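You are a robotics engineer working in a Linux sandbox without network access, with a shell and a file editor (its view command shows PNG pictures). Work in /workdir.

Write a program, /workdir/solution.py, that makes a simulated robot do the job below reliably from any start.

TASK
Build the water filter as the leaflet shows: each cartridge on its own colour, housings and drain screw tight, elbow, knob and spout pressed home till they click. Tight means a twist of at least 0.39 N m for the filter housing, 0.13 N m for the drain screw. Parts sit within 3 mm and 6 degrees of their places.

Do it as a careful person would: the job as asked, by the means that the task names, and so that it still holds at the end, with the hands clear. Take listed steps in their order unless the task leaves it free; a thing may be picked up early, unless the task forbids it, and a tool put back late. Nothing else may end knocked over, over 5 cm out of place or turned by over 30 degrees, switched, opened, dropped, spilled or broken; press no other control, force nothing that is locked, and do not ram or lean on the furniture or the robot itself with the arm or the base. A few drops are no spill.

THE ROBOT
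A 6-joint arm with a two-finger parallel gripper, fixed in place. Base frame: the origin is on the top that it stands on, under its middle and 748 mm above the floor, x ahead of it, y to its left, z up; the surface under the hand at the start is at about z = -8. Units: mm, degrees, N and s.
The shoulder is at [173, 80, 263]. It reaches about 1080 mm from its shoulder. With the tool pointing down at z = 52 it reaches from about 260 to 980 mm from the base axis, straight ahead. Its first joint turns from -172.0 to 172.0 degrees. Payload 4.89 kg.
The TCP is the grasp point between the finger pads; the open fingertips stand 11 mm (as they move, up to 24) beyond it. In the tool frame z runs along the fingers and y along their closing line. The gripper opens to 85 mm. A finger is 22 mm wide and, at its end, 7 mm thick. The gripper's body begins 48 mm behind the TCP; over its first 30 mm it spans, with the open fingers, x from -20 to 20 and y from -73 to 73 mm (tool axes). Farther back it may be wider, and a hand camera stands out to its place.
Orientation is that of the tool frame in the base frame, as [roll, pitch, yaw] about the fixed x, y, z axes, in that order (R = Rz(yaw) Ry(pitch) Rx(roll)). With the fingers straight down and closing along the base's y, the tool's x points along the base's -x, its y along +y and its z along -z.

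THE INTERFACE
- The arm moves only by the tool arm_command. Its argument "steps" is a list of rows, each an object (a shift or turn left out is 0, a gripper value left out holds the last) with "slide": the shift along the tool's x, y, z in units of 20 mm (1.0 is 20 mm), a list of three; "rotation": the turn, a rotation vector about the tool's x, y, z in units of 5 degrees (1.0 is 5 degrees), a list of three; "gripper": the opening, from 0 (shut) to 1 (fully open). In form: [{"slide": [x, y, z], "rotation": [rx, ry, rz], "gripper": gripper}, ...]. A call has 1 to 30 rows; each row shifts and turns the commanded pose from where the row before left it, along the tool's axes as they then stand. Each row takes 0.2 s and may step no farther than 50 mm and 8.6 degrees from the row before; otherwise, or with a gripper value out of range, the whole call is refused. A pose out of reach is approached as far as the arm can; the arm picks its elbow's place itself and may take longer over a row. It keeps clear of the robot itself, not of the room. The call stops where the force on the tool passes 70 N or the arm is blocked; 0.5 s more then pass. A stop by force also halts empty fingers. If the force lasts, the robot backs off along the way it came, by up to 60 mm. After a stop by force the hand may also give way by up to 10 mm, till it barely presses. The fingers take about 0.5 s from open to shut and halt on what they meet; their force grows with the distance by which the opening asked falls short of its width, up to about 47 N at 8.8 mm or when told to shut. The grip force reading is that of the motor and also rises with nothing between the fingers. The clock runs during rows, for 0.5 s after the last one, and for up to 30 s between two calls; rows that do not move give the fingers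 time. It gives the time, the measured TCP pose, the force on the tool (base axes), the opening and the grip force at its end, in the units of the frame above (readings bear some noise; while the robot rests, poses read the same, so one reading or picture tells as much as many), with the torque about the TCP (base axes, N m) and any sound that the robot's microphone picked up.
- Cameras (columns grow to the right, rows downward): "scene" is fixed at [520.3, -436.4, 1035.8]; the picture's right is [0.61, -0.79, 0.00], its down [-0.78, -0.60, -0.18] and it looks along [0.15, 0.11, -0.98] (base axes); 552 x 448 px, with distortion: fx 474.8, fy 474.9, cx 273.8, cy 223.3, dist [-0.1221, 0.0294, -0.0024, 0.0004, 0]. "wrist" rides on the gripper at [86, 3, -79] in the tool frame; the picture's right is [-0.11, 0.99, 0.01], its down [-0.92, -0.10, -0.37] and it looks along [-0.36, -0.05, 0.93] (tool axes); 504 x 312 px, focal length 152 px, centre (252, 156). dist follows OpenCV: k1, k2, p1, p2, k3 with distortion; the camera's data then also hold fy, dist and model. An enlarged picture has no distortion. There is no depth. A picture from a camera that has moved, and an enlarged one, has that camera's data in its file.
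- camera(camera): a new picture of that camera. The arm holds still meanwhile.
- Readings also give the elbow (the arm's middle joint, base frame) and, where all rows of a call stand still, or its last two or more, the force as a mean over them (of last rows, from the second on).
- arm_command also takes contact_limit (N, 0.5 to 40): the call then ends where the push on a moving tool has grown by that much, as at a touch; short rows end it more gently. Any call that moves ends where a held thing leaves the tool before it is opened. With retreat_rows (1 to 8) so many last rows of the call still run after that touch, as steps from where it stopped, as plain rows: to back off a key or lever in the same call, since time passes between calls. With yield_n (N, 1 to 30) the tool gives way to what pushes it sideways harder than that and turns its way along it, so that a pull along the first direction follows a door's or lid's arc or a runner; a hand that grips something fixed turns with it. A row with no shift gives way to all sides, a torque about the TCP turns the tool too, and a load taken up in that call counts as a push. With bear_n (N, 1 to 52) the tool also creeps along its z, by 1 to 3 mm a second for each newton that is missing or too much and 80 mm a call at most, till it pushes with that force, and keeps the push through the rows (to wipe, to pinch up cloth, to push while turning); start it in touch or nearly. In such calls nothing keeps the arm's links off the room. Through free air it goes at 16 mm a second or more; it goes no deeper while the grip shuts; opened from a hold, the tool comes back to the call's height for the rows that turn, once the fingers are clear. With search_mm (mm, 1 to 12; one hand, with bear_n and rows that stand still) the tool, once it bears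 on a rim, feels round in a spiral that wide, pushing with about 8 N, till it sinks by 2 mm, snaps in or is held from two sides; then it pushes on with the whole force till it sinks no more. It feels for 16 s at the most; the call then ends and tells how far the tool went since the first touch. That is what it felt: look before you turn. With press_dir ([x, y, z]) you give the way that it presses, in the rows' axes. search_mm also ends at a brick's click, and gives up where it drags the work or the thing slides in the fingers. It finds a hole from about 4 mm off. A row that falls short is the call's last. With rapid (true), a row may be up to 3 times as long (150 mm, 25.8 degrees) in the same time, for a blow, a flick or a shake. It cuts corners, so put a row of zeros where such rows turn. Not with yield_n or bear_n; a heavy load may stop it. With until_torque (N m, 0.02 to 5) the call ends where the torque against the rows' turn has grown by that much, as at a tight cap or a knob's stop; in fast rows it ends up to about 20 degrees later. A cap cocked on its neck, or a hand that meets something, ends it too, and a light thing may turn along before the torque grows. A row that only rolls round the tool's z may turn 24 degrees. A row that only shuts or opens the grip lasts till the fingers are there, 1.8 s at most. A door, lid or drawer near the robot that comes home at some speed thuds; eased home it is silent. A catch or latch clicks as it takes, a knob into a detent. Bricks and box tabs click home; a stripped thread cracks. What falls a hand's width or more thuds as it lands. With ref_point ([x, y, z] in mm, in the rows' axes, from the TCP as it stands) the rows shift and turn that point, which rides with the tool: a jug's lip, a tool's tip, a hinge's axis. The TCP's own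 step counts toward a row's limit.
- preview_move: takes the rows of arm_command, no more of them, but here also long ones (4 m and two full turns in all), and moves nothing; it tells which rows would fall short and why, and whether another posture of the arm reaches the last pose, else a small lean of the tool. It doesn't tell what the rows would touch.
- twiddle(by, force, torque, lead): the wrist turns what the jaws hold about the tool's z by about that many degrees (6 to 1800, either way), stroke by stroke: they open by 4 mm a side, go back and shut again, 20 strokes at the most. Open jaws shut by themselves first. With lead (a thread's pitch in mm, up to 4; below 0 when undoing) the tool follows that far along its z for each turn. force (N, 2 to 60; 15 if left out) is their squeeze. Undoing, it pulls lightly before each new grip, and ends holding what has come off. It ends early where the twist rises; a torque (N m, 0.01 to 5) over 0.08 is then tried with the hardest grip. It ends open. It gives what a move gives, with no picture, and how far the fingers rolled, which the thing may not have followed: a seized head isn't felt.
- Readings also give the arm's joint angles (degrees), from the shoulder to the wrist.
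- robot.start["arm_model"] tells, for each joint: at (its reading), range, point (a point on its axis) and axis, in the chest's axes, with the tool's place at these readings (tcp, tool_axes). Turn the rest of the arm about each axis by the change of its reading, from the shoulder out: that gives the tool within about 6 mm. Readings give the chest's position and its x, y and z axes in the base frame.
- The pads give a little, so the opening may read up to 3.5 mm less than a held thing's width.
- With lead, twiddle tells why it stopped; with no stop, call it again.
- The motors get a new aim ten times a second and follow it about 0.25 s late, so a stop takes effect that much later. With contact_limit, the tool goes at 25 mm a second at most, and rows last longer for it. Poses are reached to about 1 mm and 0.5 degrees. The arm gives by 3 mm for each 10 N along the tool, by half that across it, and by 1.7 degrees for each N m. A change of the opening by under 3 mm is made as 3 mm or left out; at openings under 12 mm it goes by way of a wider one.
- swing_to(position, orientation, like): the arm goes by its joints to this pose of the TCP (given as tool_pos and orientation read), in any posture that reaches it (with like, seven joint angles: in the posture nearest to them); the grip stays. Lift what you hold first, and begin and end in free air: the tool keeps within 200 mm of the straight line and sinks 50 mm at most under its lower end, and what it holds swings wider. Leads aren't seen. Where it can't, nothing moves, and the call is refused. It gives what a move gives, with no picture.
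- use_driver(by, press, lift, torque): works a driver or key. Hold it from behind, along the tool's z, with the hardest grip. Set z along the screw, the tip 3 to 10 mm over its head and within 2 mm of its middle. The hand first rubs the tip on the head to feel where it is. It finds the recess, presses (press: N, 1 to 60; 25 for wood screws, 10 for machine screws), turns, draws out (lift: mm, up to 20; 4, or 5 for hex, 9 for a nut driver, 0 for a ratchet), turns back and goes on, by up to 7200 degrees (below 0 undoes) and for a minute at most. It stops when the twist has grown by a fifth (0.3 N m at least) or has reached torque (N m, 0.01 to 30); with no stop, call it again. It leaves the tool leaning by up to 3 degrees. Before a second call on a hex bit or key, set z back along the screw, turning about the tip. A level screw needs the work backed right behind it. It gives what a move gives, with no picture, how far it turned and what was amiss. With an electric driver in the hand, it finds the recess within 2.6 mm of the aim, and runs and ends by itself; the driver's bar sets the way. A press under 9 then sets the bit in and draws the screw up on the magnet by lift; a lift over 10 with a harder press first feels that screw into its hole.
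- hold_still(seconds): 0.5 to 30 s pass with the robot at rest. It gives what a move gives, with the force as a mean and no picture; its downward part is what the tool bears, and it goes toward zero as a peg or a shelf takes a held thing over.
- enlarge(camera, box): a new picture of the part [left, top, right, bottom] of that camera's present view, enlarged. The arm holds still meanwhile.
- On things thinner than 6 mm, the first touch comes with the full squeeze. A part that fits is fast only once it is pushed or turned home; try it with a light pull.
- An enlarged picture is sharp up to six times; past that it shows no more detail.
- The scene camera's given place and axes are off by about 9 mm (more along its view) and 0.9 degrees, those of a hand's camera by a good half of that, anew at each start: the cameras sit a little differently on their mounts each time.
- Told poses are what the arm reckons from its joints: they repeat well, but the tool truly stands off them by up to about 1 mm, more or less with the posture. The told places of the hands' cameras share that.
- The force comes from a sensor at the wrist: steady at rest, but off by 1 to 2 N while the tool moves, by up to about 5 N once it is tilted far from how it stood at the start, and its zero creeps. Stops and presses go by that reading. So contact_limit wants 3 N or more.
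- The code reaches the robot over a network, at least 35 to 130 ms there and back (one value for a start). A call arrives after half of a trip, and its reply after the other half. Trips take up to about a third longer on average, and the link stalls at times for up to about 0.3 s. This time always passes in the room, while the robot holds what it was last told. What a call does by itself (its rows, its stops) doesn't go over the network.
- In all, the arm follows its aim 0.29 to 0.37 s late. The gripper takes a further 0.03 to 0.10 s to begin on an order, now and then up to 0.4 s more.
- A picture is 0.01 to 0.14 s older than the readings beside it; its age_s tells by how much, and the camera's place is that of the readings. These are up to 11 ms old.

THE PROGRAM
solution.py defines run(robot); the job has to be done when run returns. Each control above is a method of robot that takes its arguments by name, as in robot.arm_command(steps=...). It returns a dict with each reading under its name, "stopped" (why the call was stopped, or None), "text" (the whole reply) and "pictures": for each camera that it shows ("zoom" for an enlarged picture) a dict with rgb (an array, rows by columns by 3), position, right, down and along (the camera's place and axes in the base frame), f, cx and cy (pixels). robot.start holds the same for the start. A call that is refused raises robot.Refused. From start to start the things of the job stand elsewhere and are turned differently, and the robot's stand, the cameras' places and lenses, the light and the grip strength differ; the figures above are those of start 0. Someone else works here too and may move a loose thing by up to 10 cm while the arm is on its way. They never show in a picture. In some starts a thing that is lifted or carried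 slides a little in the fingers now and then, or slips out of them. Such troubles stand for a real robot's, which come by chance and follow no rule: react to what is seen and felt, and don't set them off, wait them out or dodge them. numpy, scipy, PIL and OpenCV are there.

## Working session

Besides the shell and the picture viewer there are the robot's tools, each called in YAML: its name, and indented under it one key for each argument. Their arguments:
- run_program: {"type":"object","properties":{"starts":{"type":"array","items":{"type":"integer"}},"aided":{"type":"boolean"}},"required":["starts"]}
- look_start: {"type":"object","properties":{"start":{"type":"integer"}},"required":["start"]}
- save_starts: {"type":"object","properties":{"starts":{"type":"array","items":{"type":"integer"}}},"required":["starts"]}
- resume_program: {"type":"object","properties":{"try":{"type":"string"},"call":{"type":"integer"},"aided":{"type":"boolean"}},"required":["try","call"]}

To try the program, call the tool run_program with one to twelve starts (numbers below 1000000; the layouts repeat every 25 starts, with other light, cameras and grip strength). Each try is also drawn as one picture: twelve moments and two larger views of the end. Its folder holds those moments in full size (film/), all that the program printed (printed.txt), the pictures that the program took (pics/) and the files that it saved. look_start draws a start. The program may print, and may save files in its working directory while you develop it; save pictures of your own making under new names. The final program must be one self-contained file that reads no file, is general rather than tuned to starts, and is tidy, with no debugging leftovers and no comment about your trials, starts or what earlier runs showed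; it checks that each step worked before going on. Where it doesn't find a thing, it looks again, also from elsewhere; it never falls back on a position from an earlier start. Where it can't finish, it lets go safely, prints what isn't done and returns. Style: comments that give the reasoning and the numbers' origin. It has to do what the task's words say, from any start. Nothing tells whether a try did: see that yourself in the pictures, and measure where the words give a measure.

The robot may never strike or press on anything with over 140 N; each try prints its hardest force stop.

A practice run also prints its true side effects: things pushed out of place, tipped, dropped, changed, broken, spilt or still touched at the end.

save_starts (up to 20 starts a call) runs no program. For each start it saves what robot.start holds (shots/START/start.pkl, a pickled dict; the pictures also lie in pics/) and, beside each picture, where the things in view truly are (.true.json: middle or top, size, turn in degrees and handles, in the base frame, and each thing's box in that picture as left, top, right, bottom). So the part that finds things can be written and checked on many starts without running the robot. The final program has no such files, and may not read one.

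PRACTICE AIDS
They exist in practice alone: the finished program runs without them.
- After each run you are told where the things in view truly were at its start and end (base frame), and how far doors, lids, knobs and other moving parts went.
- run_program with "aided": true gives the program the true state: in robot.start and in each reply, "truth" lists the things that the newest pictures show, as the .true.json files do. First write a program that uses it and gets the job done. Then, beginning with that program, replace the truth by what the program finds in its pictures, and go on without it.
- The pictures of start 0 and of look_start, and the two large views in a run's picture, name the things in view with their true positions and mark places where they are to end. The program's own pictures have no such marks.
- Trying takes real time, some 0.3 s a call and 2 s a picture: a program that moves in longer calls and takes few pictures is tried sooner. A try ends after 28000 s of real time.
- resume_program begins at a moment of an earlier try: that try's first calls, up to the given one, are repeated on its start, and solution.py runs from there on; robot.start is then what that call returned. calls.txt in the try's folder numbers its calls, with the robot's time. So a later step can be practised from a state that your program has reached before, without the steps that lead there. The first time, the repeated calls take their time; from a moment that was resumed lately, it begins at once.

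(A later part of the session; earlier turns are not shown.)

```bash
cd /workdir && cat src/c_parts.py src/d_vision.py
```

```text
# --------------------------------------------------------------------------------------------------
# The kit. Its sizes were measured in close pictures and are given for a base plate 240 mm long;
# the whole kit scales with the plate, which is measured anew each time.
# --------------------------------------------------------------------------------------------------

PLATE = Box((-120, -60, 0), (120, 60, 26.6))
PLATE_TOP, DISC_TOP, PORT_TOP, BOSS_TOP = 26.6, 37.2, 38.1, 42.0
BOSS_PITCH, BOSS_RADIUS = 76.0, 22.4
BOSSES = [np.array([x, 23.73, 0]) for x in (0, -BOSS_PITCH, BOSS_PITCH)]
PORTS = [np.array([x, -39.69, 0]) for x in (-100, -38, 38, 100)]
BOSS_RODS = [Rod(PLATE_TOP, BOSS_TOP, 22.0, bore=19.1, rims=(1,)),
             Rod(DISC_TOP - 0.4, DISC_TOP, 16.8, bore=10.0, rims=(1,))]
PORT_RODS = [Rod(PLATE_TOP, PORT_TOP, 9.45, rims=(1,))]
BASE_RODS = ([rod.placed(Pose(at)) for at in BOSSES for rod in BOSS_RODS]
             + [rod.placed(Pose(at)) for at in PORTS for rod in PORT_RODS])
BOSS_CORES = [Rod(PLATE_TOP, DISC_TOP - 0.5, 19.1, bore=6.5).placed(Pose(at)) for at in BOSSES]

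# The rings wait on a ridge, the tubes and the spout in a rack; heights are over the table.
RIDGE_TOP = 10.6
RACK = Box((-113, -57, 0), (113, 57, 15.3))
RACK_TUBES = np.array([(x, -36.5, 3.3) for x in (-93, -31, 31)])
RACK_SPOUT = np.array([93.5, 0, 6.0])

# A leaflet is a board that leans back, with a scale of its own.
BOARD_WIDTH, BOARD_HEIGHT, BOARD_LEAN = 389.0, 279.0, 30.0

# The fingertips reach this far beyond the point at which a part is gripped.
GRIP_DEPTH = 8.0


def lying(height, roll=0.0):
    """A part's pose on its side, its axis along x at that height."""
    return Pose(height * UP, turn(EY * 90) @ turn(UP * roll))


def tipped(height, angle):
    """A part's pose when tipped over by that angle, its foot at that height."""
    return Pose(height * UP, turn(EY * angle))


class Kind:
    """A kind of part, in its own frame: z up its axis from its foot.

    tone: how it stands out in a picture, at the height and radius that core gives.
    rests: its poses on a flat top, the usual ones first.
    grips: (x, z, width, closing) for the point between the pads and their closing line, None where
    any across the axis will do; the better ones first.
    heights: of its foot over the table where it meets its seat, where it comes to rest in it, and
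    when it is home; then by how much it may seem to stand higher than that and still be in its seat.
    period: the turn about z after which it looks the same, 0 if it is round.
    """

    def __init__(self, name, rods, tone, core, rests, grips, heights, period=0, two_ended=False):
        self.name, self.rods, self.tone, self.core = name, rods, tone, core
        self.rests, self.grips, self.period, self.two_ended = rests, grips, period, two_ended
        self.entry, self.rest, self.home, self.slack = heights


def cartridge(colour, tone):
    return Kind(colour + ' cartridge', [Rod(0, 81.5, 18, bore=6.8)], tone, (78, 10), [Pose(), lying(18)],
                [(0, 70, 36, None), (0, 58, 36, None)], (TUBE_TOP, 38.1, 38.1, 3), two_ended=True)


TUBE_TOP = PLATE_TOP + 95
PUSH_FIT = (PORT_TOP, 29.6, 27.6, 4)
HOOK = [(22.2 - 22.2 * np.cos(a), 0, 100.9 + 22.2 * np.sin(a)) for a in np.linspace(0, np.pi, 9)]

# A ring is pinched by its wall. The inner finger can't pass the boss, so it falls the last bit.
RING = Kind('seal ring', [Rod(1.05, 3.45, 26.2, bore=22.8)], 'red', (2.3, 24.5), [Pose()],
            [(23.6, GRIP_DEPTH + 0.7, 5.2, EX)], (BOSS_TOP, BOSS_TOP + 1, PLATE_TOP, 3), two_ended=True)
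TUBE = Kind('core tube', [Rod(0, 95, 6.05, bore=3.75)], None, (48, 0), [Pose(), lying(6)],
            [(0, 82, 12.2, None), (0, 66, 12.2, None)], (DISC_TOP, PLATE_TOP, PLATE_TOP, 5), two_ended=True)
CARTRIDGES = [cartridge('white', 'light'), cartridge('black', 'dark'), cartridge('orange', 'yellow')]
HOUSING = Kind('housing', [Rod(0, 12.5, 26.3, bore=23.4), Rod(12.5, 92, 25.4, rims=(), clear=True),
                           Rod(92, 96.7, 25.4, 19, rims=(), clear=True), Rod(96.7, 108.4, 16.3),
                           Rod(108.4, 110, 16.3, 13, rims=(), clear=True)],
               'light', (103, 5), [Pose(), lying(25.8), tipped(110, 180)],
               [(0, 108.5, 33.2, None), (0, 76, 50.6, None), (0, 55, 50.6, None)], (TUBE_TOP, 39.3, 31.5, 7))
SCREW = Kind('drain screw', [Rod(0, 10.1, 4.5, rims=(0,)), Rod(10.1, 22.2, 10)], 'yellow', (16, 3),
             [Pose(), lying(10), tipped(2.7, 56), tipped(23, 180)],
             [(0, 22, 19.8, None), (0, 17, 19.8, None), (0, 11, 19.8, None), (0, 11.3, 22.6, UP)], (PORT_TOP, 35, 27.6, 4))
KNOB = Kind('knob', [Rod(0, 10.9, 4.5, rims=(0,)), Rod(10.9, 24.8, 12, lobes=0.05),
                     Rod(24.8, 27.2, 12, 10.2, rims=(1,), lobes=0.05)], 'dark', (18, 3),
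            [Pose(), lying(12.2), tipped(2.6, 51), tipped(27.2, 180)], 
            [(0, 22, 24.7, EX), (0, 13.6, 24.7, EX), (0, 13.6, 27.2, UP)], PUSH_FIT, period=45)
# On its side the elbow rolls by 6 degrees, till its outlet touches the table.
ELBOW = Kind('elbow', [Rod(0, 10.2, 4.5, rims=(0,)), Rod(10.2, 31, 8.1, rims=(0,)), Rod(31, 33.6, 8.1, 5.4),
                       Rod((0, 0, 24.5), (18.9, 0, 24.5), 6.3, rims=(1,))], 'light', (23, 2),
             [lying(7.7, 84), lying(7.7, -84), tipped(2, 48), tipped(33.6, 180), tipped(18.9, 90), Pose()],
             [(5.4, 24.5, 28.5, EX), (0, 24.5, 16.2, EY), (5.4, 17, 28.5, EX), (2, 16.8, 33.6, UP)], PUSH_FIT, period=360)
SPOUT = Kind('spout', [Rod(0, 10, 4.5, rims=(0,)), Rod(10, 35, 7.9), Rod(35, 100.9, 4.25, rims=())]
             + [Rod(a, b, 4.25, rims=(), domed=True) for a, b in zip(HOOK, HOOK[1:])]
             + [Rod(HOOK[-1], (44.4, 0, 91), 4.25, rims=(1,))], None, (60, 0),
             [lying(7, 86), lying(7, -86)],
             [(0, 100, 8.5, EY), (0, 82, 8.5, None), (0, 62, 8.5, None)], PUSH_FIT, period=360)


# --------------------------------------------------------------------------------------------------
# Vision. Light, colours and exposure vary, so parts are told by their outlines and by how they
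# stand out from what is round them, never by a fixed colour.
# --------------------------------------------------------------------------------------------------

# Each tone as a function of the logarithms of red, green and blue, so that gain drops out.
TONES = {'light': lambda r, g, b: np.minimum(np.minimum(r, g), b),
         'dark': lambda r, g, b: -np.maximum(np.maximum(r, g), b),
         'red': lambda r, g, b: r - g,
         'yellow': lambda r, g, b: 0.7 * g - b}
DIRECTIONS = 8
FINE = 64
share_of = operator.itemgetter(1)  # of a fit, which gives a pose and the share of the outline that is there


def sample(image, pixels, mode=cv2.INTER_LINEAR):
    """The image at an array of (column, row); OpenCV takes under 32768 of them in a line."""
    flat = np.clip(pixels, -9, 9999).astype(np.float32).reshape(1, -1, 2)
    values = [cv2.remap(image, flat[:, first:first + 32000], None, mode)[0]
              for first in range(0, flat.shape[1], 32000)]
    return np.concatenate(values or [image[0, :0]]).reshape(pixels.shape[:-1] + image.shape[2:])


def joined(tiles):
    """Tiles stacked top to bottom, their exposures evened out at the seams."""
    steps = [np.median((above[-1] + 1.0) / (below[0] + 1.0), axis=0) for above, below in zip(tiles, tiles[1:])]
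    gains = np.cumprod([np.ones(3)] + steps, axis=0)
    gains = np.float32(gains / np.median(gains, axis=0))
    return np.concatenate([tile * gain for tile, gain in zip(tiles, gains)])


def mosaic(rows):
    """One picture from rows of adjoining enlarged ones."""
    strips = [joined([tile['rgb'].swapaxes(0, 1) for tile in row]).swapaxes(0, 1) for row in rows]
    return dict(rows[0][0], rgb=np.ascontiguousarray(joined(strips)))


def camera_pose(picture):
    axes = np.column_stack([picture['right'], picture['down'], picture['along']])
    return Pose(picture['position'], Rotation.from_matrix(axes).as_matrix())


class Shot:
    """A picture of the hand's camera, with the hand (spheres in the base frame) masked out."""

    def __init__(self, picture, hand, correction):
        self.told, self.told_focus = camera_pose(picture), picture['f']
        self.centre = np.array([picture['cx'], picture['cy']]) - 0.5
        self.correct(correction)
        # Whole numbers, FINE to a grey level, take half the memory of floats.
        self.image = (FINE * cv2.GaussianBlur(picture['rgb'], (0, 0), 0.9)).astype(np.uint16)
        # Most of a picture is flat, so its weaker slopes tell the grain.
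        self.grain = max(0.7, float(np.percentile(np.linalg.norm(self.slopes(self.lattice(6))[..., 0], axis=2), 35)))
        self.open = self.beside(hand)
        self.maps = {}

    def correct(self, correction):
        """Apply the camera's true offset (3), turn (3) and change of focal length (percent)."""
        self.camera = self.told @ Pose(correction[:3], turn(correction[3:6]))
        self.eye = self.camera.p
        self.focus = self.told_focus * (1 + correction[6] / 100)

    @property
    def rgb(self):
        return self.image / np.float32(FINE)

    def colours(self, pixels):
        return sample(self.image, pixels) / np.float32(FINE)

    def slopes(self, pixels):
        """How the three colours change there, to the right and downward."""
        return np.stack([self.colours(pixels + way) - self.colours(pixels - way) for way in np.eye(2)], axis=-1) / 2

    def lattice(self, spacing):
        steps = (np.arange((spacing - 1) / 2, size, spacing) for size in self.image.shape[1::-1])
        return np.stack(np.meshgrid(*steps), axis=-1)

    def beside(self, hand):
        """A mask of the pixels that the hand leaves open; it is worked out for every sixth."""
        hand = hand[self.camera.local(hand[:, :3])[:, 2] > hand[:, 3]]
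        toward = hand[:, :3] - self.eye
        grazing = np.sqrt(dot(toward, toward) - hand[:, 3] ** 2)
        free = np.uint8([np.all(row @ toward.T < grazing, axis=1) for row in self.rays(self.lattice(6))])
        mask = cv2.resize(free, self.image.shape[1::-1], interpolation=cv2.INTER_NEAREST)
        return cv2.erode(mask, np.ones((7, 7), np.uint8), borderValue=0)

    def project(self, points):
        local = self.camera.local(points)
        return self.centre + self.focus * local[..., :2] / np.maximum(local[..., 2:], 1e-3)

    def rays(self, pixels):
        flat = (pixels - self.centre) / self.focus
        return unit(np.concatenate([flat, np.ones_like(flat[..., :1])], axis=-1)) @ self.camera.R.T

    def pixel_size(self, point):
        return dist(point, self.eye) / self.focus

    def shows(self, points):
        return sample(self.open, self.project(points), cv2.INTER_NEAREST) > 0

    def contrast(self, tone):
        """How far each pixel stands out in that tone from the ground, 75 pixels round it: 0 to 255."""
        if tone not in self.maps:
            value = cv2.blur(TONES[tone](*cv2.split(np.log(self.rgb + 8))), (3, 3))
            ground = cv2.morphologyEx(cv2.blur(value, (9, 9)), cv2.MORPH_OPEN, np.ones((75, 75), np.uint8))
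            self.maps[tone] = np.uint8(255 * np.clip((value - ground) / 0.6, 0, 1))
        return self.maps[tone]

    def line_map(self):
        """For each direction, stacked: how plainly a line of it passes within 2 pixels."""
        if 'lines' not in self.maps:
            cos = sin = 0
            for channel in cv2.split(self.image):
                right, down = (cv2.Sobel(channel, cv2.CV_32F, x, 1 - x, scale=1 / 8 / FINE) for x in (1, 0))
                cos, sin = cos + right * right - down * down, sin + 2 * right * down
            power = np.hypot(cos, sin) + 1e-6
            weight = 255 * power / (power + np.float32(5 * self.grain) ** 2)
            layers = []
            for angle in np.linspace(0, 2 * np.pi, DIRECTIONS, endpoint=False, dtype=np.float32):
                match = np.maximum(-(cos * np.cos(angle) + sin * np.sin(angle)) / power, 0)
                layers.append(cv2.dilate((weight * match * match).astype(np.uint8), np.ones((5, 5), np.uint8)))
            self.maps['lines'] = np.stack(layers) * self.open
        return self.maps['lines']

    def outline(self, shape, pose, spacing, solids=()):
        """The points of a part's outline that this picture shows, and their directions in it."""
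        points, tangents = shape.outline(pose, self.eye, spacing)
        seen = self.shows(points) & ~hidden(points, self.eye, solids)
        points, tangents = points[seen], tangents[seen]
        return points, unit(self.project(points + 0.1 * tangents) - self.project(points))

    def share_in_view(self, shape, pose, solids):
        return len(self.outline(shape, pose, 3, solids)[0]) / len(shape.outline(pose, self.eye, 3)[0])


class Camera:
    """Takes enlarged pictures with the hand's camera."""

    def __init__(self, arm):
        self.arm, self.picture = arm, arm.robot.start['pictures']['wrist']
        self.lens = arm.pose.inverse() @ camera_pose(self.picture)
        self.frame = np.array(self.picture['rgb'].shape[1::-1], float)
        self.correction = np.zeros(7)

    def tiles(self, low, high, zoom):
        """The region between two corners of the plain picture, enlarged piece by piece."""
        tile = self.frame / zoom
        counts = np.clip(np.ceil((high - low) / tile - 0.05), 1, int(zoom)).astype(int)
        first = np.clip((low + high - counts * tile) / 2, 0, self.frame - counts * tile)

        def piece(corner):
            box = np.r_[corner, np.minimum(corner + tile, self.frame)]
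            return self.arm.robot.enlarge(camera='wrist', box=box.clip(0).tolist())['pictures']['zoom']

        rows = [[piece(first + tile * (i, j)) for i in range(counts[0])] for j in range(counts[1])]
        return Shot(mosaic(rows), carried(self.arm.pose, hand_spheres(self.arm.opening, self.lens)), self.correction)

    def panorama(self):
        return self.tiles(0 * self.frame, self.frame, 3)

    def look(self, points, margin=10.0, pixel_size=0.45):
        """A picture of the points and so much round them, in which a pixel spans no more than that."""
        local = (self.arm.pose @ self.lens).local(points)
        scale = self.picture['f'] / np.maximum(local[:, 2:], 20)
        middle = self.picture['cx'], self.picture['cy']
        low = np.clip(middle + ((local[:, :2] - margin) * scale).min(axis=0), 0, self.frame - 1)
        high = np.clip(middle + ((local[:, :2] + margin) * scale).max(axis=0), low + 1, self.frame)
        # Past six times an enlargement shows nothing more.
        zoom = max(min(self.frame / (high - low)), round(1 / (pixel_size * np.median(scale))))
        return self.tiles(low, high, min(zoom, 6))


def emphasis(along):
    """Each outline point's direction as a number, and its weight.

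    Rare directions count for more: straight lines are everywhere, and it is ends and bends that tell a part.
    """
    numbers = np.round(np.arctan2(along[:, 1], along[:, 0]) / np.pi * DIRECTIONS).astype(int) % DIRECTIONS
    weights = np.bincount(numbers)[numbers] ** -0.5
    return numbers, weights * len(weights) / max(weights.sum(), 1e-9)


class Edges:
    """The edges that a picture shows within reach (in mm) of a part's outline."""

    def __init__(self, shot, shape, pose, reach, solids=()):
        self.shot, self.size = shot, shot.pixel_size(pose @ shape.middle)
        spacing = max(2.5 * self.size, 1.0)
        points, along = shot.outline(shape, pose, spacing, solids)
        normals = along[:, ::-1] * (1, -1)
        span = max(1.5, reach / self.size)
        step = max(0.5, span / 16)
        offsets = step * np.arange(-np.ceil(span / step) - 1, np.ceil(span / step) + 2)
        pixels = shot.project(points)[:, None] + offsets[:, None] * normals[:, None]
        slopes = shot.slopes(pixels)
        crossing, running = (np.linalg.norm(dot(slopes, way[:, None, None]), axis=2) for way in (normals, along))
        before, here, after = crossing[:, :-2], crossing[:, 1:-1], crossing[:, 2:]
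        # An edge is a peak that runs within 27 degrees of the outline; the nearer one is preferred.
        peaks = (here > before) & (here >= after) & (here > 2 * running[:, 1:-1]) & (here > 2.5 * shot.grain)
        merit = peaks * np.sqrt(here) * np.exp(-0.8 * (offsets[1:-1] / span) ** 2)
        rows = np.flatnonzero(peaks.any(axis=1))
        best = rows, merit[rows].argmax(axis=1)
        between = 0.5 * (before - after)[best] / (before - 2 * here + after)[best]
        self.points, self.normals = points[rows], normals[rows]
        self.pixels = pixels[:, 1:-1][best] + (step * between)[:, None] * self.normals
        # Each point's weight is booked to the half of the part that it is on.
        upper = (pose.local(points) - shape.middle) @ shape.longest > 0
        weights = emphasis(along)[1][:, None] * np.c_[~upper, upper]
        self.weights, self.sought = weights[rows], weights.sum(axis=0)
        self.tolerance = 0.35 + 0.6 * self.size

    def misses(self, motion=Pose()):
        """How far the outline, so moved, is from these edges, in mm."""
        return dot(self.shot.project(motion @ self.points) - self.pixels, self.normals) * self.size


def robust_step(misses, start, spread, soft):
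    """A Gauss-Newton step that makes the misses small, discounting those well over soft.

    The unknowns stand at start, and are drawn to zero with the given standard deviations.
    """
    now = misses(0 * start)
    slopes = np.column_stack([(misses(1e-3 * way) - now) / 1e-3 for way in np.eye(len(start))])
    prior = np.diag(1 / np.square(spread))
    step = 0 * start
    for _ in range(6):
        # Neighbouring edge points err alike, so each counts as a tenth of a measurement.
        weights = 0.1 / (soft ** 2 + (now + slopes @ step) ** 2)
        step = -np.linalg.solve(slopes.T * weights @ slopes + prior, slopes.T @ (weights * now) + prior @ start)
    return step


def fit(shape, pose, shots, spread, reach=4.0, solids=(), frame=None):
    """Pull a part's outline onto the edges in the pictures.

    spread: how freely it shifts along and turns about the axes of frame, by default level axes
    through its foot if it stands, else through its middle. Gives its pose, and the share of the
    outline in view that lies on edges.
    """
    frame = frame or Pose(pose.p if pose.z[2] > 0.9 else pose @ shape.middle)
    guess, change = pose, np.zeros(6)

    def motion(x):
        return frame @ Pose(x[:3], turn(x[3:])) @ frame.inverse()

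    for span in np.geomspace(reach, 0.8, 2 + int(2 * np.log(max(reach, 1)))):
        found = [Edges(shot, shape, pose, span, solids) for shot in shots]
        tolerance = np.concatenate([np.full(len(edges.points), edges.tolerance) for edges in found])
        undo = motion(change).inverse()

        def misses(step):
            moved = motion(change + step) @ undo
            return np.concatenate([edges.misses(moved) for edges in found])

        step = robust_step(misses, change, spread, np.maximum(span / 3, tolerance / 2))
        hits = (np.abs(misses(step)) < tolerance) @ np.concatenate([edges.weights for edges in found])
        change = change + step
        pose = motion(change) @ guess
    # The added points keep a scrap of outline from passing for the whole, and one half alone won't do.
    sought = sum(edges.sought for edges in found)
    share = hits.sum() / (sought.sum() + 10)
    return pose, min(share, 1.7 * np.min((hits + 20 * share) / (sought + 20)))


def ground_grid(centre, radius, height, spacing=3.5):
    """Level points that fill a circle."""
    steps = np.arange(-radius, radius + 1e-6, spacing)
    x, y = (values.ravel() for values in np.meshgrid(steps, steps))
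    return np.c_[x + centre[0], y + centre[1], np.full(len(x), height)][np.hypot(x, y) <= radius]


def standing_out(shots, tone, places, pattern, solids):
    """The mean contrast at a pattern of points over each place, in the pictures that show it."""
    total, count = np.zeros((2, len(places)))
    middles = places + pattern.mean(axis=0)
    for shot in shots:
        seen = np.flatnonzero(shot.shows(middles))
        seen = seen[~hidden(middles[seen], shot.eye, solids)]
        total[seen] += sample(shot.contrast(tone), shot.project(places[seen] + pattern[:, None])).mean(axis=0)
        count[seen] += 1
    return total / np.maximum(count, min(len(shots), 1.4))


def line_scores(shape, pose, shifts, shots, solids=()):
    """How well the part's outline lies on lines, for each of these shifts of its pose."""
    total, count = np.zeros(len(shifts)), 12
    for shot in shots:
        points, along = shot.outline(shape, pose, np.clip(shape.reach / 8, 3, 7), solids)
        layers, weights = emphasis(along)
        lines = shot.line_map()
        pixels = np.clip(shot.project(points + shifts[:, None]) + 0.5, 0, np.array(lines.shape[:0:-1]) - 1)
        total += lines[layers, pixels[..., 1].astype(int), pixels[..., 0].astype(int)] @ weights / 255
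        count += len(points)
    return total / count


def red_scores(shape, pose, shifts, shots, solids):
    """The same for a ring, by how red it would be: a bare boss has much the same outline."""
    ring = shape.rods[0]
    return standing_out(shots, 'red', shifts, pose @ ring.circle(0.5, (ring.radii[0] + ring.bore) / 2, 7)[0], ())


def seek(shape, poses, shifts, shots, spread, solids=(), frame=None, score=line_scores):
    """As fit, from those of the poses and their shifts that suit the pictures best."""
    scores = np.array([score(shape, pose, shifts, shots, solids) for pose in poses])
    guesses = [poses[k].shifted(shifts[scores[k].argmax()]) for k in np.argsort(-scores.max(axis=1))[:3]]
    return max((fit(shape, guess, shots, spread, 3.0, solids, frame) for guess in guesses), key=share_of)


def top_view(shot, image, corner, size, spacing):
    """The image laid onto a level rectangle that begins at the corner; x runs along its columns."""
    row = corner + np.outer(np.arange(0, size[0], spacing), EX)
    return sample(image, np.float32([shot.project(row + y * EY) for y in np.arange(0, size[1], spacing)]))


def peaks_of(image, window, count):
    """The (column, row) of the highest local maxima."""
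    rows, columns = np.nonzero((image == ndimage.maximum_filter(image, window)) & (image > 0))
    return np.c_[columns, rows][np.argsort(-image[rows, columns])[:count]]


def base_guesses(shot):
    """Poses and scales of the base, from pairs of bull's-eyes such as its bosses make."""
    # The table is about level with the robot's foot, which puts the bosses near this height.
    corner, spacing = np.r_[shot.eye[:2] - 600, 40.0], 1.5
    view = top_view(shot, np.log(shot.rgb[..., 2] + 8) * shot.open, corner, (1200, 1200), spacing)
    slope = cv2.Sobel(view, -1, 1, 0) + 1j * cv2.Sobel(view, -1, 0, 1)
    doubled = (slope ** 2 / (np.abs(slope) ** 2 + 0.2)).astype(np.complex64)
    x, y = np.meshgrid(*[spacing * np.arange(-18, 19)] * 2)
    pattern = np.exp(2j * np.arctan2(y, x)) * (np.abs(np.hypot(x, y) - 16) < 11)
    roundness = cv2.filter2D(doubled.real, -1, pattern.real) + cv2.filter2D(doubled.imag, -1, pattern.imag)
    centres = corner + spacing * np.c_[peaks_of(roundness, 21, 7), np.zeros(7)]
    for middle, end in itertools.permutations(centres, 2):
        scale = dist(middle, end) / BOSS_PITCH
        if 0.85 < scale < 1.4:
            for yaw in heading(end - middle) + np.array([0, 180]):
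                axes = turn(UP * yaw)
                yield Pose(middle - axes @ (BOSSES[0] + 39 * UP) * scale, axes), scale


def calibrate(pose, scale, shots, correction, reaches):
    """Fit the base's pose and scale together with the camera's error, from views of the base."""
    # The camera's error is told to be about 5 mm and 0.5 degrees; the base may be anywhere.
    spread = np.r_[5, 5, 9, 0.5, 0.5, 0.5, 0.5, np.full(5, 50.0)]
    for reach in reaches:
        found = []
        for shot in shots:
            shot.correct(correction)
            shape = Shape(BASE_RODS, scale)
            # Each view is matched on its own first: they don't agree until the camera is known.
            shifts = ground_grid((0, 0), reach, 0, 1.5)
            near = pose.shifted(shifts[line_scores(shape, pose, shifts, [shot]).argmax()]) if reach > 3 else pose
            near, share = fit(shape, near, [shot], (9, 9, 9, 0.01, 0.01, 3), min(reach, 2.5))
            if share > 0.4:
                edges = Edges(shot, shape, near, 0.8)
                edges.points = near.local(edges.points)
                found.append(edges)
        if len(found) < 2:
            raise Trouble('the base shows in too few views')

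        def moved(x):
            return pose.shifted(x[7:10]).turned(turn(UP * x[10]))

        def misses(x):
            for edges in found:
                edges.shot.correct(correction + x[:7])
            grown = Pose(moved(x).p, moved(x).R * (1 + x[11] / 100))
            return np.concatenate([edges.misses(grown) for edges in found])

        soft = np.concatenate([np.full(len(edges.points), edges.tolerance / 2) for edges in found])
        step = robust_step(misses, np.r_[correction, np.zeros(5)], spread, np.maximum(soft, reach / 15))
        pose, scale, correction = moved(step), scale * (1 + step[11] / 100), correction + step[:7]
    for shot in shots:
        shot.correct(correction)
    return pose, scale, correction


def find_base(shots):
    """The likeliest pose and scale of the base, and the share of its outline that is there."""
    best = (None, 1.0, 0.0)
    for shot in shots:
        for pose, scale in base_guesses(shot):
            pose, share = fit(Shape(BASE_RODS, scale), pose, [shot], (9, 9, 9, 0.01, 0.01, 3))
            if share > best[2] and shot.shows(pose @ (np.array(PORTS + BOSSES) * scale)).sum() >= 5:
                best = pose, scale, share
    return best
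```

```bash
cd /workdir && cat src/e_search.py src/f_bench.py
```

```text
# How freely a fit may shift and turn a thing along and about x, y and z:
FLAT = (9, 9, 0.01, 0.01, 0.01, 5)  # a large one, flat on the table
RESTING = (9, 9, 0.3, 0.3, 0.3, 20)  # a part on a top of known height
SEATED = (0.8, 0.8, 6, 2, 2, 20)  # a part in its seat
SLIPPED = (3, 0.4, 4, 1, 10, 2)  # a part between the pads, in the tool's axes
LOOSE = (9, 9, 5, 6, 6, 20)


def colour_at(shots, points, solids=()):
    """The median colour of those of the points that the pictures show."""
    colours = np.concatenate([
        shot.colours(shot.project(points[shot.shows(points) & ~hidden(points, shot.eye, solids)])) for shot in shots])
    return np.median(colours, axis=0) if len(colours) else np.full(3, np.nan)


def has_tone(colour, tone):
    """Whether a colour, as a share of white, can be of that tone; the bounds are wide on purpose."""
    red, green, blue = colour
    return {None: True, 'dark': max(colour) < 0.38, 'red': green < 0.68 * red,
            'yellow': blue < 0.8 * green and green < 1.05 * red,
            'light': min(colour) > 0.38 and max(colour) < 1.4 * min(colour)}[tone]


class Part:
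    """One part of the kit, and where it was last seen."""

    def __init__(self, kind, scale, pose=None):
        self.kind, self.scale, self.pose = kind, scale, pose
        self.shape = Shape(kind.rods, scale)
        self.jutting = self.shape.skin[(self.shape.skin[:, 0] > 12 * scale) & (kind.period == 360)]
        self.failed_grasps, self.cramped = [], False
        self.at, self.facing = None, 0.0  # its place on the base, and its heading there
        self.under = None  # the part that goes into that place before it
        # Whether it is in that place, won't lift out of it, and has clicked or is tight.
        self.seated = self.stuck = self.fast = False
        self.proud = np.inf  # how far it stands above where it is when home

    @property
    def middle(self):
        return self.pose @ self.shape.middle

    def solids(self, pose=None):
        return [rod.placed(pose or self.pose) for rod in self.shape.rods]

    def twins(self, pose):
        """The poses in which it looks as in this one, as far as they matter to where it is gripped."""
        if self.kind in (RING, KNOB):
            return [pose @ Pose(R=turn(UP * spin)) for spin in range(0, 360, self.kind.period or 15)]
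        return [pose] + [pose @ tipped(2 * self.shape.middle[2], 180)] * self.kind.two_ended

    def rests(self):
        return [Pose(rest.p * self.scale, rest.R) for rest in self.kind.rests]

    def colour(self, pose, shots, solids):
        skin = np.concatenate([rod.skin(3.0) for rod in self.shape.rods if not rod.clear])
        return colour_at(shots, pose @ skin, list(solids) + [rod.placed(pose) for rod in self.shape.rods])

    def has_room(self, pose, solids):
        """Whether it is about clear of the solids at that pose. Only an upright part can have its foot in a hole."""
        sunk = np.any([solid.distance(pose @ self.shape.skin) < -2 for solid in solids], axis=0).mean()
        return sunk < 0.07 + 0.18 * (pose.z[2] > 0.9 and self.kind is not RING)

    def guesses(self, rest, places, shots, solids):
        """The likeliest poses in which it rests in that way on one of the places."""
        kind, shape = self.kind, self.shape
        # The part turns about its core, so that the colour there holds for every heading.
        height, radius = np.multiply(kind.core, self.scale)
        core = rest @ (height * UP)
        rest = rest.shifted(core * (-1, -1, 0))
        if kind.tone:
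            inner, outer = (standing_out(shots, kind.tone, places, core[2] * UP + size * spokes(count), solids)
                            for size, count in ((radius, 5), (radius + 26, 9)))
            # It is sought where the tone is strongest, and where it is most of an island.
            seeds = {tuple(places[seed] // 16): places[seed] for merit in (inner, np.maximum(inner - outer, 0))
                     for seed in best_apart(merit, places, 24, 8 + int(len(places) / 100 / shape.reach))}
            patches = [places[np.linalg.norm(places - seed, axis=1) < 16] for seed in seeds.values()]
        else:
            cells = np.unique(places[:, :2] // 80, axis=0, return_inverse=True)[1].ravel()
            patches = [places[cells == cell] for cell in range(cells.max() + 1)]
        # Headings are tried so closely that no end of the part is off by more than 4 mm.
        sweep = np.linalg.norm((rest @ shape.skin)[:, :2], axis=1).max()
        round_from_above = abs(rest.z[2]) > 0.9 and kind.period < 360
        yaws = [0] if round_from_above else np.arange(0, 360, np.degrees(8 / sweep))
        merits, guesses = [], []
        for patch in patches:
            middle = patch.mean(axis=0)
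            poses = [Pose(middle, turn(UP * yaw)) @ rest for yaw in yaws]
            near = in_the_way(solids, shots, middle, 2 * shape.reach + 20)
            if kind.tone and len(poses) > 30:
                # A long part's other end has the same tone, which rules most headings out.
                ends = np.array([pose @ shape.rods[0].circle(0.4, 0.9 * shape.rods[0].radii[0], 15)[0]
                                 for pose in poses])
                contrast = standing_out(shots, kind.tone, ends.reshape(-1, 3), np.zeros((1, 3)), near)
                poses = [poses[k] for k in np.argsort(-contrast.reshape(len(poses), -1).mean(axis=1))[:24]]
            scores = np.array([line_scores(shape, pose, patch - middle, shots, near) for pose in poses])
            for place in best_apart(scores.max(axis=0), patch, 32, 2):
                guesses.append(poses[scores[:, place].argmax()].shifted(patch[place] - middle))
                merits.append(scores[:, place].max() * self.has_room(guesses[-1], near))
        middles = np.reshape([pose @ shape.middle for pose in guesses], (-1, 3))
        return [guesses[best] for best in best_apart(merits, middles, 10, 10)]

    def prop_up(self, pose, eye, shots, solids=()):
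        """The best fit among the raised and tilted poses that look much like this one to the eye."""
        if self.kind is RING:
            poses = [Pose(pose.p, turn(tilt)) for tilt in ground_grid((0, 0), 42, 0, 6)]
            shifts = np.concatenate([ground_grid((0, 0), 12, rise, 2) for rise in range(-12, 25, 3)])
            return seek(self.shape, poses, shifts, shots, LOOSE, solids, score=red_scores)
        shape, middle = self.shape, pose @ self.shape.middle
        sight = (eye - middle) / (eye - middle)[2]
        step = 48 / np.ceil(shape.reach / 12)
        # An end that rises along the sight line moves aside too, which turns the part.
        poses = [pose.turned(turn(tilt + UP * (yaw + cross(tilt, pose.z) * cross(pose.z, sight))), middle)
                 for tilt in ground_grid((0, 0), 48, 0, step) for yaw in (-0.7 * step, 0, 0.7 * step)]
        shifts = np.concatenate([ground_grid(rise * sight, 10.5, rise) for rise in range(-15, 46, 5)])
        return seek(shape, poses, shifts, shots, LOOSE, solids)

    def search(self, rest, places, shots, solids, white, propped):
        """(merit, pose) for where it may be on one of the places, at rest in that way or propped up."""
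        if propped:
            # In a single view a part that is propped up looks much as it does lying flat.
            finds = [self.prop_up(pose, shot.eye, shots)
                     for shot in shots for pose in self.guesses(rest, places, [shot], ())[:3]]
        else:
            finds = [fit(self.shape, pose, shots, RESTING, 4.0, solids)
                     for pose in self.guesses(rest, places, shots, solids)]
        for pose, share in finds:
            if has_tone(self.colour(pose, shots, solids) / white, self.kind.tone):
                # A single view doesn't tell how high a thing is, so it is easier to deceive.
                yield share * min(0.7 * sum(shot.shows(pose @ self.shape.middle) for shot in shots), 1), pose


def best_apart(scores, points, gap, count):
    """The numbers of the best-scoring points that lie at least that far apart."""
    scores = np.array(scores, float)
    for _ in range(count):
        if scores.any():
            best = scores.argmax()
            scores[np.linalg.norm(points - points[best], axis=1) < gap] = 0
            yield best


def in_the_way(solids, shots, centre, radius):
    """Those of the solids that may hide some of a ball in one of the pictures."""
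    lines = np.concatenate([np.linspace(centre, shot.eye, 30) for shot in shots])
    return [solid for solid in solids if solid.distance(lines).min() < radius + 12]


def find_table_end(shots, frame):
    """A frame on the table's end, x outward, where the wood meets the bluish edging; None if that doesn't show."""
    x, y = np.meshgrid(np.arange(200, 800, 2.0), np.arange(-400, 400, 8.0))
    best = (0.4, None)
    for yaw in np.arange(-12, 12.1, 0.5):
        turned, total, count = frame.turned(turn(UP * yaw)), 0.0, 20
        points = turned @ np.dstack([x, y, 0 * x])
        for shot in shots:
            blue = np.log(shot.colours(shot.project(points)) + 8) @ (-1, 0, 1)
            seen = shot.shows(points)
            seen = seen[:, 3:] & seen[:, :-3]
            total = total + np.sum(seen * np.clip(2 * (blue[:, 3:] - blue[:, :-3]), -1, 1), axis=0)
            count = count + seen.sum(axis=0)
        if np.max(total / count) > best[0]:
            best = np.max(total / count), turned.shifted((x[0, np.argmax(total / count)] + 3) * turned.x)
    return best[1]


def find_boards(shots, table, white):
    """The leaflets as boxes that take in the stand behind them.

    Any long straight edge may be a board's foot; it is one where, all round the rim, the paper is
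    nearly white and lighter than what lies beyond.
    """
    corners = np.array([(x * BOARD_WIDTH / 2, 0, z * BOARD_HEIGHT) for x, z in ((-1, 0), (1, 0), (1, 1), (-1, 1))])
    sides = list(zip(corners, np.roll(corners, -1, axis=0)))
    rim = np.concatenate([np.linspace(a, b, 14)[1:-1] for a, b in sides])
    inward = np.repeat([4 * cross(unit(b - a), EY) for a, b in sides], 12, axis=0)
    light = [cv2.dilate(np.log(TONES['light'](*cv2.split(shot.rgb / white)) + 0.05), np.ones((3, 3), np.uint8))
             for shot in shots]

    def merits(pose, size, shifts, first=None):
        total, count = 0.0, 30
        for shot, image in zip(shots, light):
            inner, outer = (pose @ (size * rim + side * inward)[:first] + shifts[:, None] for side in (1, -1))
            seen = shot.shows(inner) & shot.shows(outer)
            paper, beyond = sample(image, shot.project(inner)), sample(image, shot.project(outer))
            votes = np.where(paper > np.log(0.68), np.clip((paper - beyond) / 0.3, -0.5, 1), -0.5)
            total, count = total + (seen * votes).sum(axis=1), count + seen.sum(axis=1)
        return total / count

    feet = []
    for shot, image in zip(shots, light):
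        lines = cv2.createLineSegmentDetector(scale=0.5).detect((200 + 75 * image).clip(0, 255).astype(np.uint8))[0]
        for rays in shot.rays(np.reshape([] if lines is None else lines, (-1, 2, 2))):
            a, b = shot.eye + rays * (table + 2 - shot.eye[2]) / rays[:, 2:]
            if rays[:, 2].max() < -0.4 and 80 < dist(a, b) < 1.5 * BOARD_WIDTH:
                along = unit(b - a) * np.sign(cross(b - a, a - shot.eye)[2])
                pose = Pose((a + b) / 2, turn(UP * heading(along)) @ turn(-EX * BOARD_LEAN))
                feet.append((merits(pose, dist(a, b) / BOARD_WIDTH, np.zeros((1, 3)), 12)[0], pose))
    guesses, boards = [], []
    for _, pose in sorted(feet, key=lambda foot: -foot[0])[:16]:
        shifts = np.outer(np.arange(-200, 201, 5), pose.x)
        for size in np.arange(0.9, 1.35, 0.02):
            scores = merits(pose, size, shifts)
            guesses.append((scores.max(), pose.shifted(shifts[scores.argmax()]), size))
    for merit, pose, size in sorted(guesses, key=lambda guess: -guess[0]):
        board = Box(size * corners[0], size * corners[2] + 100 * EY, pose)
        if merit > 0.26 and all(dist(board.middle, other.middle) > BOARD_WIDTH for other in boards):
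            boards.append(board)
            board.merit = merit  # DEV
    return boards


# --------------------------------------------------------------------------------------------------
# The bench: what is known to stand where.
# --------------------------------------------------------------------------------------------------

# Tall parts come first, so that what they hide is allowed for when the others are sought.
KIT = [(TUBE, 3), (SPOUT, 1), (RING, 3)] + [(kind, 1) for kind in CARTRIDGES[::-1]] + [
    (HOUSING, 3), (KNOB, 1), (SCREW, 1), (ELBOW, 1)]
BENCH_RADIUS = 620.0  # how far round the base they are sought
PLAIN = 0.44  # a part plainly shows where this share of its outline does; a lookalike gives up to 0.42


class Bench:
    def __init__(self):
        self.base = self.centre = self.rack = self.ridge = self.white = None
        self.scale, self.table = 1.0, 0.0
        self.boards, self.walls, self.discs, self.parts = [], [], [], []
        self.unsure = []  # the solids of a part that is being sought, where it was last seen
        self.held = self.hold = None  # the part in the jaws, and its pose in the tool frame

    def set_up(self, base, scale, shots):
        self.base, self.centre, self.scale, self.table = base, base.p, scale, base.p[2]
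        # The flat tops of the ports tell what white looks like in this light.
        self.white = colour_at(shots, np.array([self.on_base(port + 7.5 * level(angle), PORT_TOP)
                                                for port in PORTS for angle in (0, 120, 240)]))
        self.boards = find_boards(shots, self.table, self.white)
        self.place_walls(shots)

    def disc_colours(self, shots):
        """The kind of cartridge for each boss: the order in which the discs best show their tones."""
        discs = [np.array([self.on_base(at + 13.4 * level(angle), DISC_TOP) for angle in range(0, 360, 15)])
                 for at in BOSSES]
        logs = [np.log(colour_at(shots, disc, self.solids()) + 8) for disc in discs]
        return max(itertools.permutations(CARTRIDGES),
                   key=lambda kinds: sum(TONES[kind.tone](*log) for kind, log in zip(kinds, logs)))

    def on_base(self, at, height):
        return self.base @ (self.scale * (at + height * UP))

    def seat(self, part, height):
        """The part's pose in its place on the base, with its foot at that height."""
        return Pose(self.on_base(part.at, height), self.base.R @ turn(UP * part.facing))

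    def assembly(self):
        """The shape of the base with all that is on it."""
        return Shape([rod.placed(Pose(), self.scale) for rod in BASE_RODS]
                     + [rod.placed(self.base.inverse()) for part in self.parts if part.seated for rod in part.solids()])

    def move_base(self, pose):
        for part in self.parts:
            if part.seated:
                part.pose = pose @ self.base.inverse() @ part.pose
        self.base = pose

    def tops(self):
        """The flat things that a part can rest on, beside the table."""
        plate = self.base and PLATE.placed(self.base, self.scale)
        return [top for top in (plate, self.rack, self.ridge) if top]

    def solids(self, without=None):
        """All that can hide a part."""
        return (self.boards + self.tops()
                + [rod.placed(self.base, self.scale) for rod in BASE_RODS + BOSS_CORES if self.base]
                + [solid for part in self.parts if part is not without and part.pose for solid in part.solids()])

    def obstacles(self, without=None):
        """All that the arm can hit: also the table, the walls, and the robot's own stand and foot."""
        return self.solids(without) + self.unsure + self.walls + [
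            Box((-2000, -2000, -2000), (2000, 2000, self.table)), Box((-160, -160, -20), (160, 160, 0)),
            Rod((60, 0, 0), (60, 0, 350), 90)]

    def place_walls(self, shots):
        """The bench is in a corner: one wall is behind the leaflets, the other beyond its right end."""
        if self.boards:
            board = min(self.boards, key=lambda board: dist(board.middle, self.centre))
            frame = Pose(self.centre, turn(UP * heading(board.pose.x)))
            end = find_table_end(shots, frame)
            # In pictures of the room they stand at least 50 mm behind the leaflet and 12 beyond the wood.
            back = Pose(board.pose @ (board.half * (0, -1, 1)), (end or frame).R @ turn(UP * 90))
            self.walls = [Box((gap, -2000, -2000), (500, 2000, 2000), side) for gap, side in ((50, back), (12, end)) if side]

    def push_walls_back(self):
        """No wall can stand nearer than where a part has been seen."""
        skin = np.concatenate([part.pose @ part.shape.skin for part in self.parts if part.pose] + [[self.centre]])
        self.walls = [wall.placed(Pose(max(-wall.distance(skin).min(), 0) * wall.pose.x)) for wall in self.walls]

    def floor_at(self, point):
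        """The height of the table or the flat top under the point; the ridge is too narrow to count."""
        under = np.r_[point[:2], self.table + 1]
        return max([self.table] + [top.middle[2] + top.half[2] for top in self.tops()
                                   if top is not self.ridge and top.distance(under) < 0])

    def places(self, centre, radius):
        """Points on the table, or on what stands flat on it, where a part may be."""
        places = ground_grid(centre, radius, self.table)
        for board in self.boards:
            local = board.pose.local(places)
            places = places[(local[:, 1] < -board.half[1]) | (np.abs(local[:, 0]) > board.half[0])]
        for wall in self.walls:
            places = places[wall.distance(places) > -20]
        for top in self.tops():
            places[top.distance(places + UP) < 0, 2] = top.middle[2] + top.half[2]
        return places

    def spare_poses(self, part):
        """The part's usual rests on a roomy spot within easy reach. Other work lies farther from the base."""
        spots = ground_grid(self.centre, 290, self.table, 15)
        room = np.min([solid.distance(spots + 5 * UP) for solid in self.solids(part)], axis=0)
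        # The base gets more room than the rest, because it grows tall.
        room = np.minimum(room, self.tops()[0].distance(spots) - 40)
        spot = spots[np.argmax(np.minimum(room, 100) - 0.3 * np.abs(np.linalg.norm(spots, axis=1) - 600))]
        return [rest.shifted(spot - (rest @ part.shape.middle) * (1, 1, 0)) for rest in part.rests()[:2]]

    def ways_to_rest(self, part, places):
        """(rest, places) for how and where the part may be, first as it comes and then after a fall."""
        kind, scale = part.kind, self.scale
        on_table = np.c_[places[:, :2], np.full(len(places), self.table)]
        if kind is RING:
            yield Pose(), on_table + scale * RIDGE_TOP * UP
        elif kind is TUBE:
            yield Pose(), on_table + scale * RACK_TUBES[0, 2] * UP
        elif kind is SPOUT and self.rack:
            # Its hole is at one end of the rack, and it leans toward its hook there.
            ends = np.abs(self.rack.pose.local(on_table))[:, :2] - scale * RACK_SPOUT[:2]
            yield tipped(0, 4), on_table[np.hypot(*ends.T) < 14] + scale * RACK_SPOUT[2] * UP
        for rest in part.rests():
            yield rest, places

    def can_be(self, part, pose, solids):
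        return part.has_room(pose, solids) and all(
            dist(pose @ part.shape.middle, other.middle) > 20 for other in self.parts
            if other is not part and other.pose and (other.kind is part.kind or not other.seated))

    def candidates(self, part, shots, places, thorough=False):
        """(merit, pose) for where the part may be: where it plainly shows as that is found, then the rest."""
        solids, finds = self.solids(part), []

        def best_finds(least):
            while finds and max(merit for merit, _ in finds) > least:
                merit, pose = max(finds, key=lambda find: find[0])
                finds[:] = [find for find in finds if dist(find[1] @ part.shape.middle, pose @ part.shape.middle) > 20]
                note('  candidate', part.kind.name, '%.2f' % merit, pose @ part.shape.middle, pose.z[2])  # DEV
                yield merit, pose

        for propped, (rest, spots) in itertools.product((False, True)[:1 + thorough], self.ways_to_rest(part, places)):
            if len(spots):
                finds += [find for find in part.search(rest, spots, shots, solids, self.white, propped)
                          if self.can_be(part, find[1], solids)]
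                yield from best_finds(PLAIN if part.kind.tone else 0.8 * PLAIN)
        yield from best_finds(0.22)

    def take_stock(self, shots):
        """Find the kit's parts round the base. Gives those that didn't show plainly."""
        doubtful = []
        for kind, count in KIT:
            finds = self.candidates(Part(kind, self.scale), shots, self.places(self.base.p, BENCH_RADIUS))
            finds = list(itertools.islice(finds, count))
            if kind is TUBE:
                finds = [(1, pose) for pose in self.find_rack([pose for _, pose in finds], shots)] or finds
            for merit, pose in finds + [(0, None)] * (count - len(finds)):
                self.parts.append(Part(kind, self.scale, pose))
                doubtful += self.parts[-1:] * int(merit < PLAIN)
            if kind is RING and len(finds) > 1:
                self.ridge = self.ridge_under([pose.p for _, pose in finds])
        return doubtful

    def find_rack(self, tubes, shots):
        """Place the rack by any two of its row of tubes, which is on its far side. Gives the row."""
        shape = Shape([TUBE.rods[0].placed(Pose(at)) for at in RACK_TUBES], self.scale)
        slots, finds = RACK_TUBES * self.scale, []
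        for (a, b), (first, second) in itertools.product(itertools.permutations(tubes, 2),
                                                         itertools.combinations(slots, 2)):
            if abs(dist(a.p, b.p) - dist(first, second)) < 6 and cross(a.p - self.base.p, b.p - a.p)[2] > 0:
                axes = turn(UP * heading(b.p - a.p))
                finds.append(fit(shape, Pose(a.p - axes @ first, axes), shots, FLAT))
        pose, share = max(finds, key=share_of, default=(None, 0))
        self.rack_merit = sorted({round(find[1], 2) for find in finds})[::-1]  # DEV
        if share < 0.25:
            return []
        self.rack = RACK.placed(pose, self.scale)
        return [Pose(pose @ slot) for slot in slots]

    def ridge_under(self, feet):
        """The ridge is some 20 mm wide and runs through the row of rings."""
        a, b = max(itertools.combinations(feet, 2), key=lambda pair: dist(*pair))
        half = dist(a, b) / 2 + 40
        frame = Pose(np.r_[(a + b)[:2] / 2, self.table], turn(UP * heading(b - a)))
        return Box((-half, -13, 0), (half, 13, RIDGE_TOP * self.scale - 1), frame)
```

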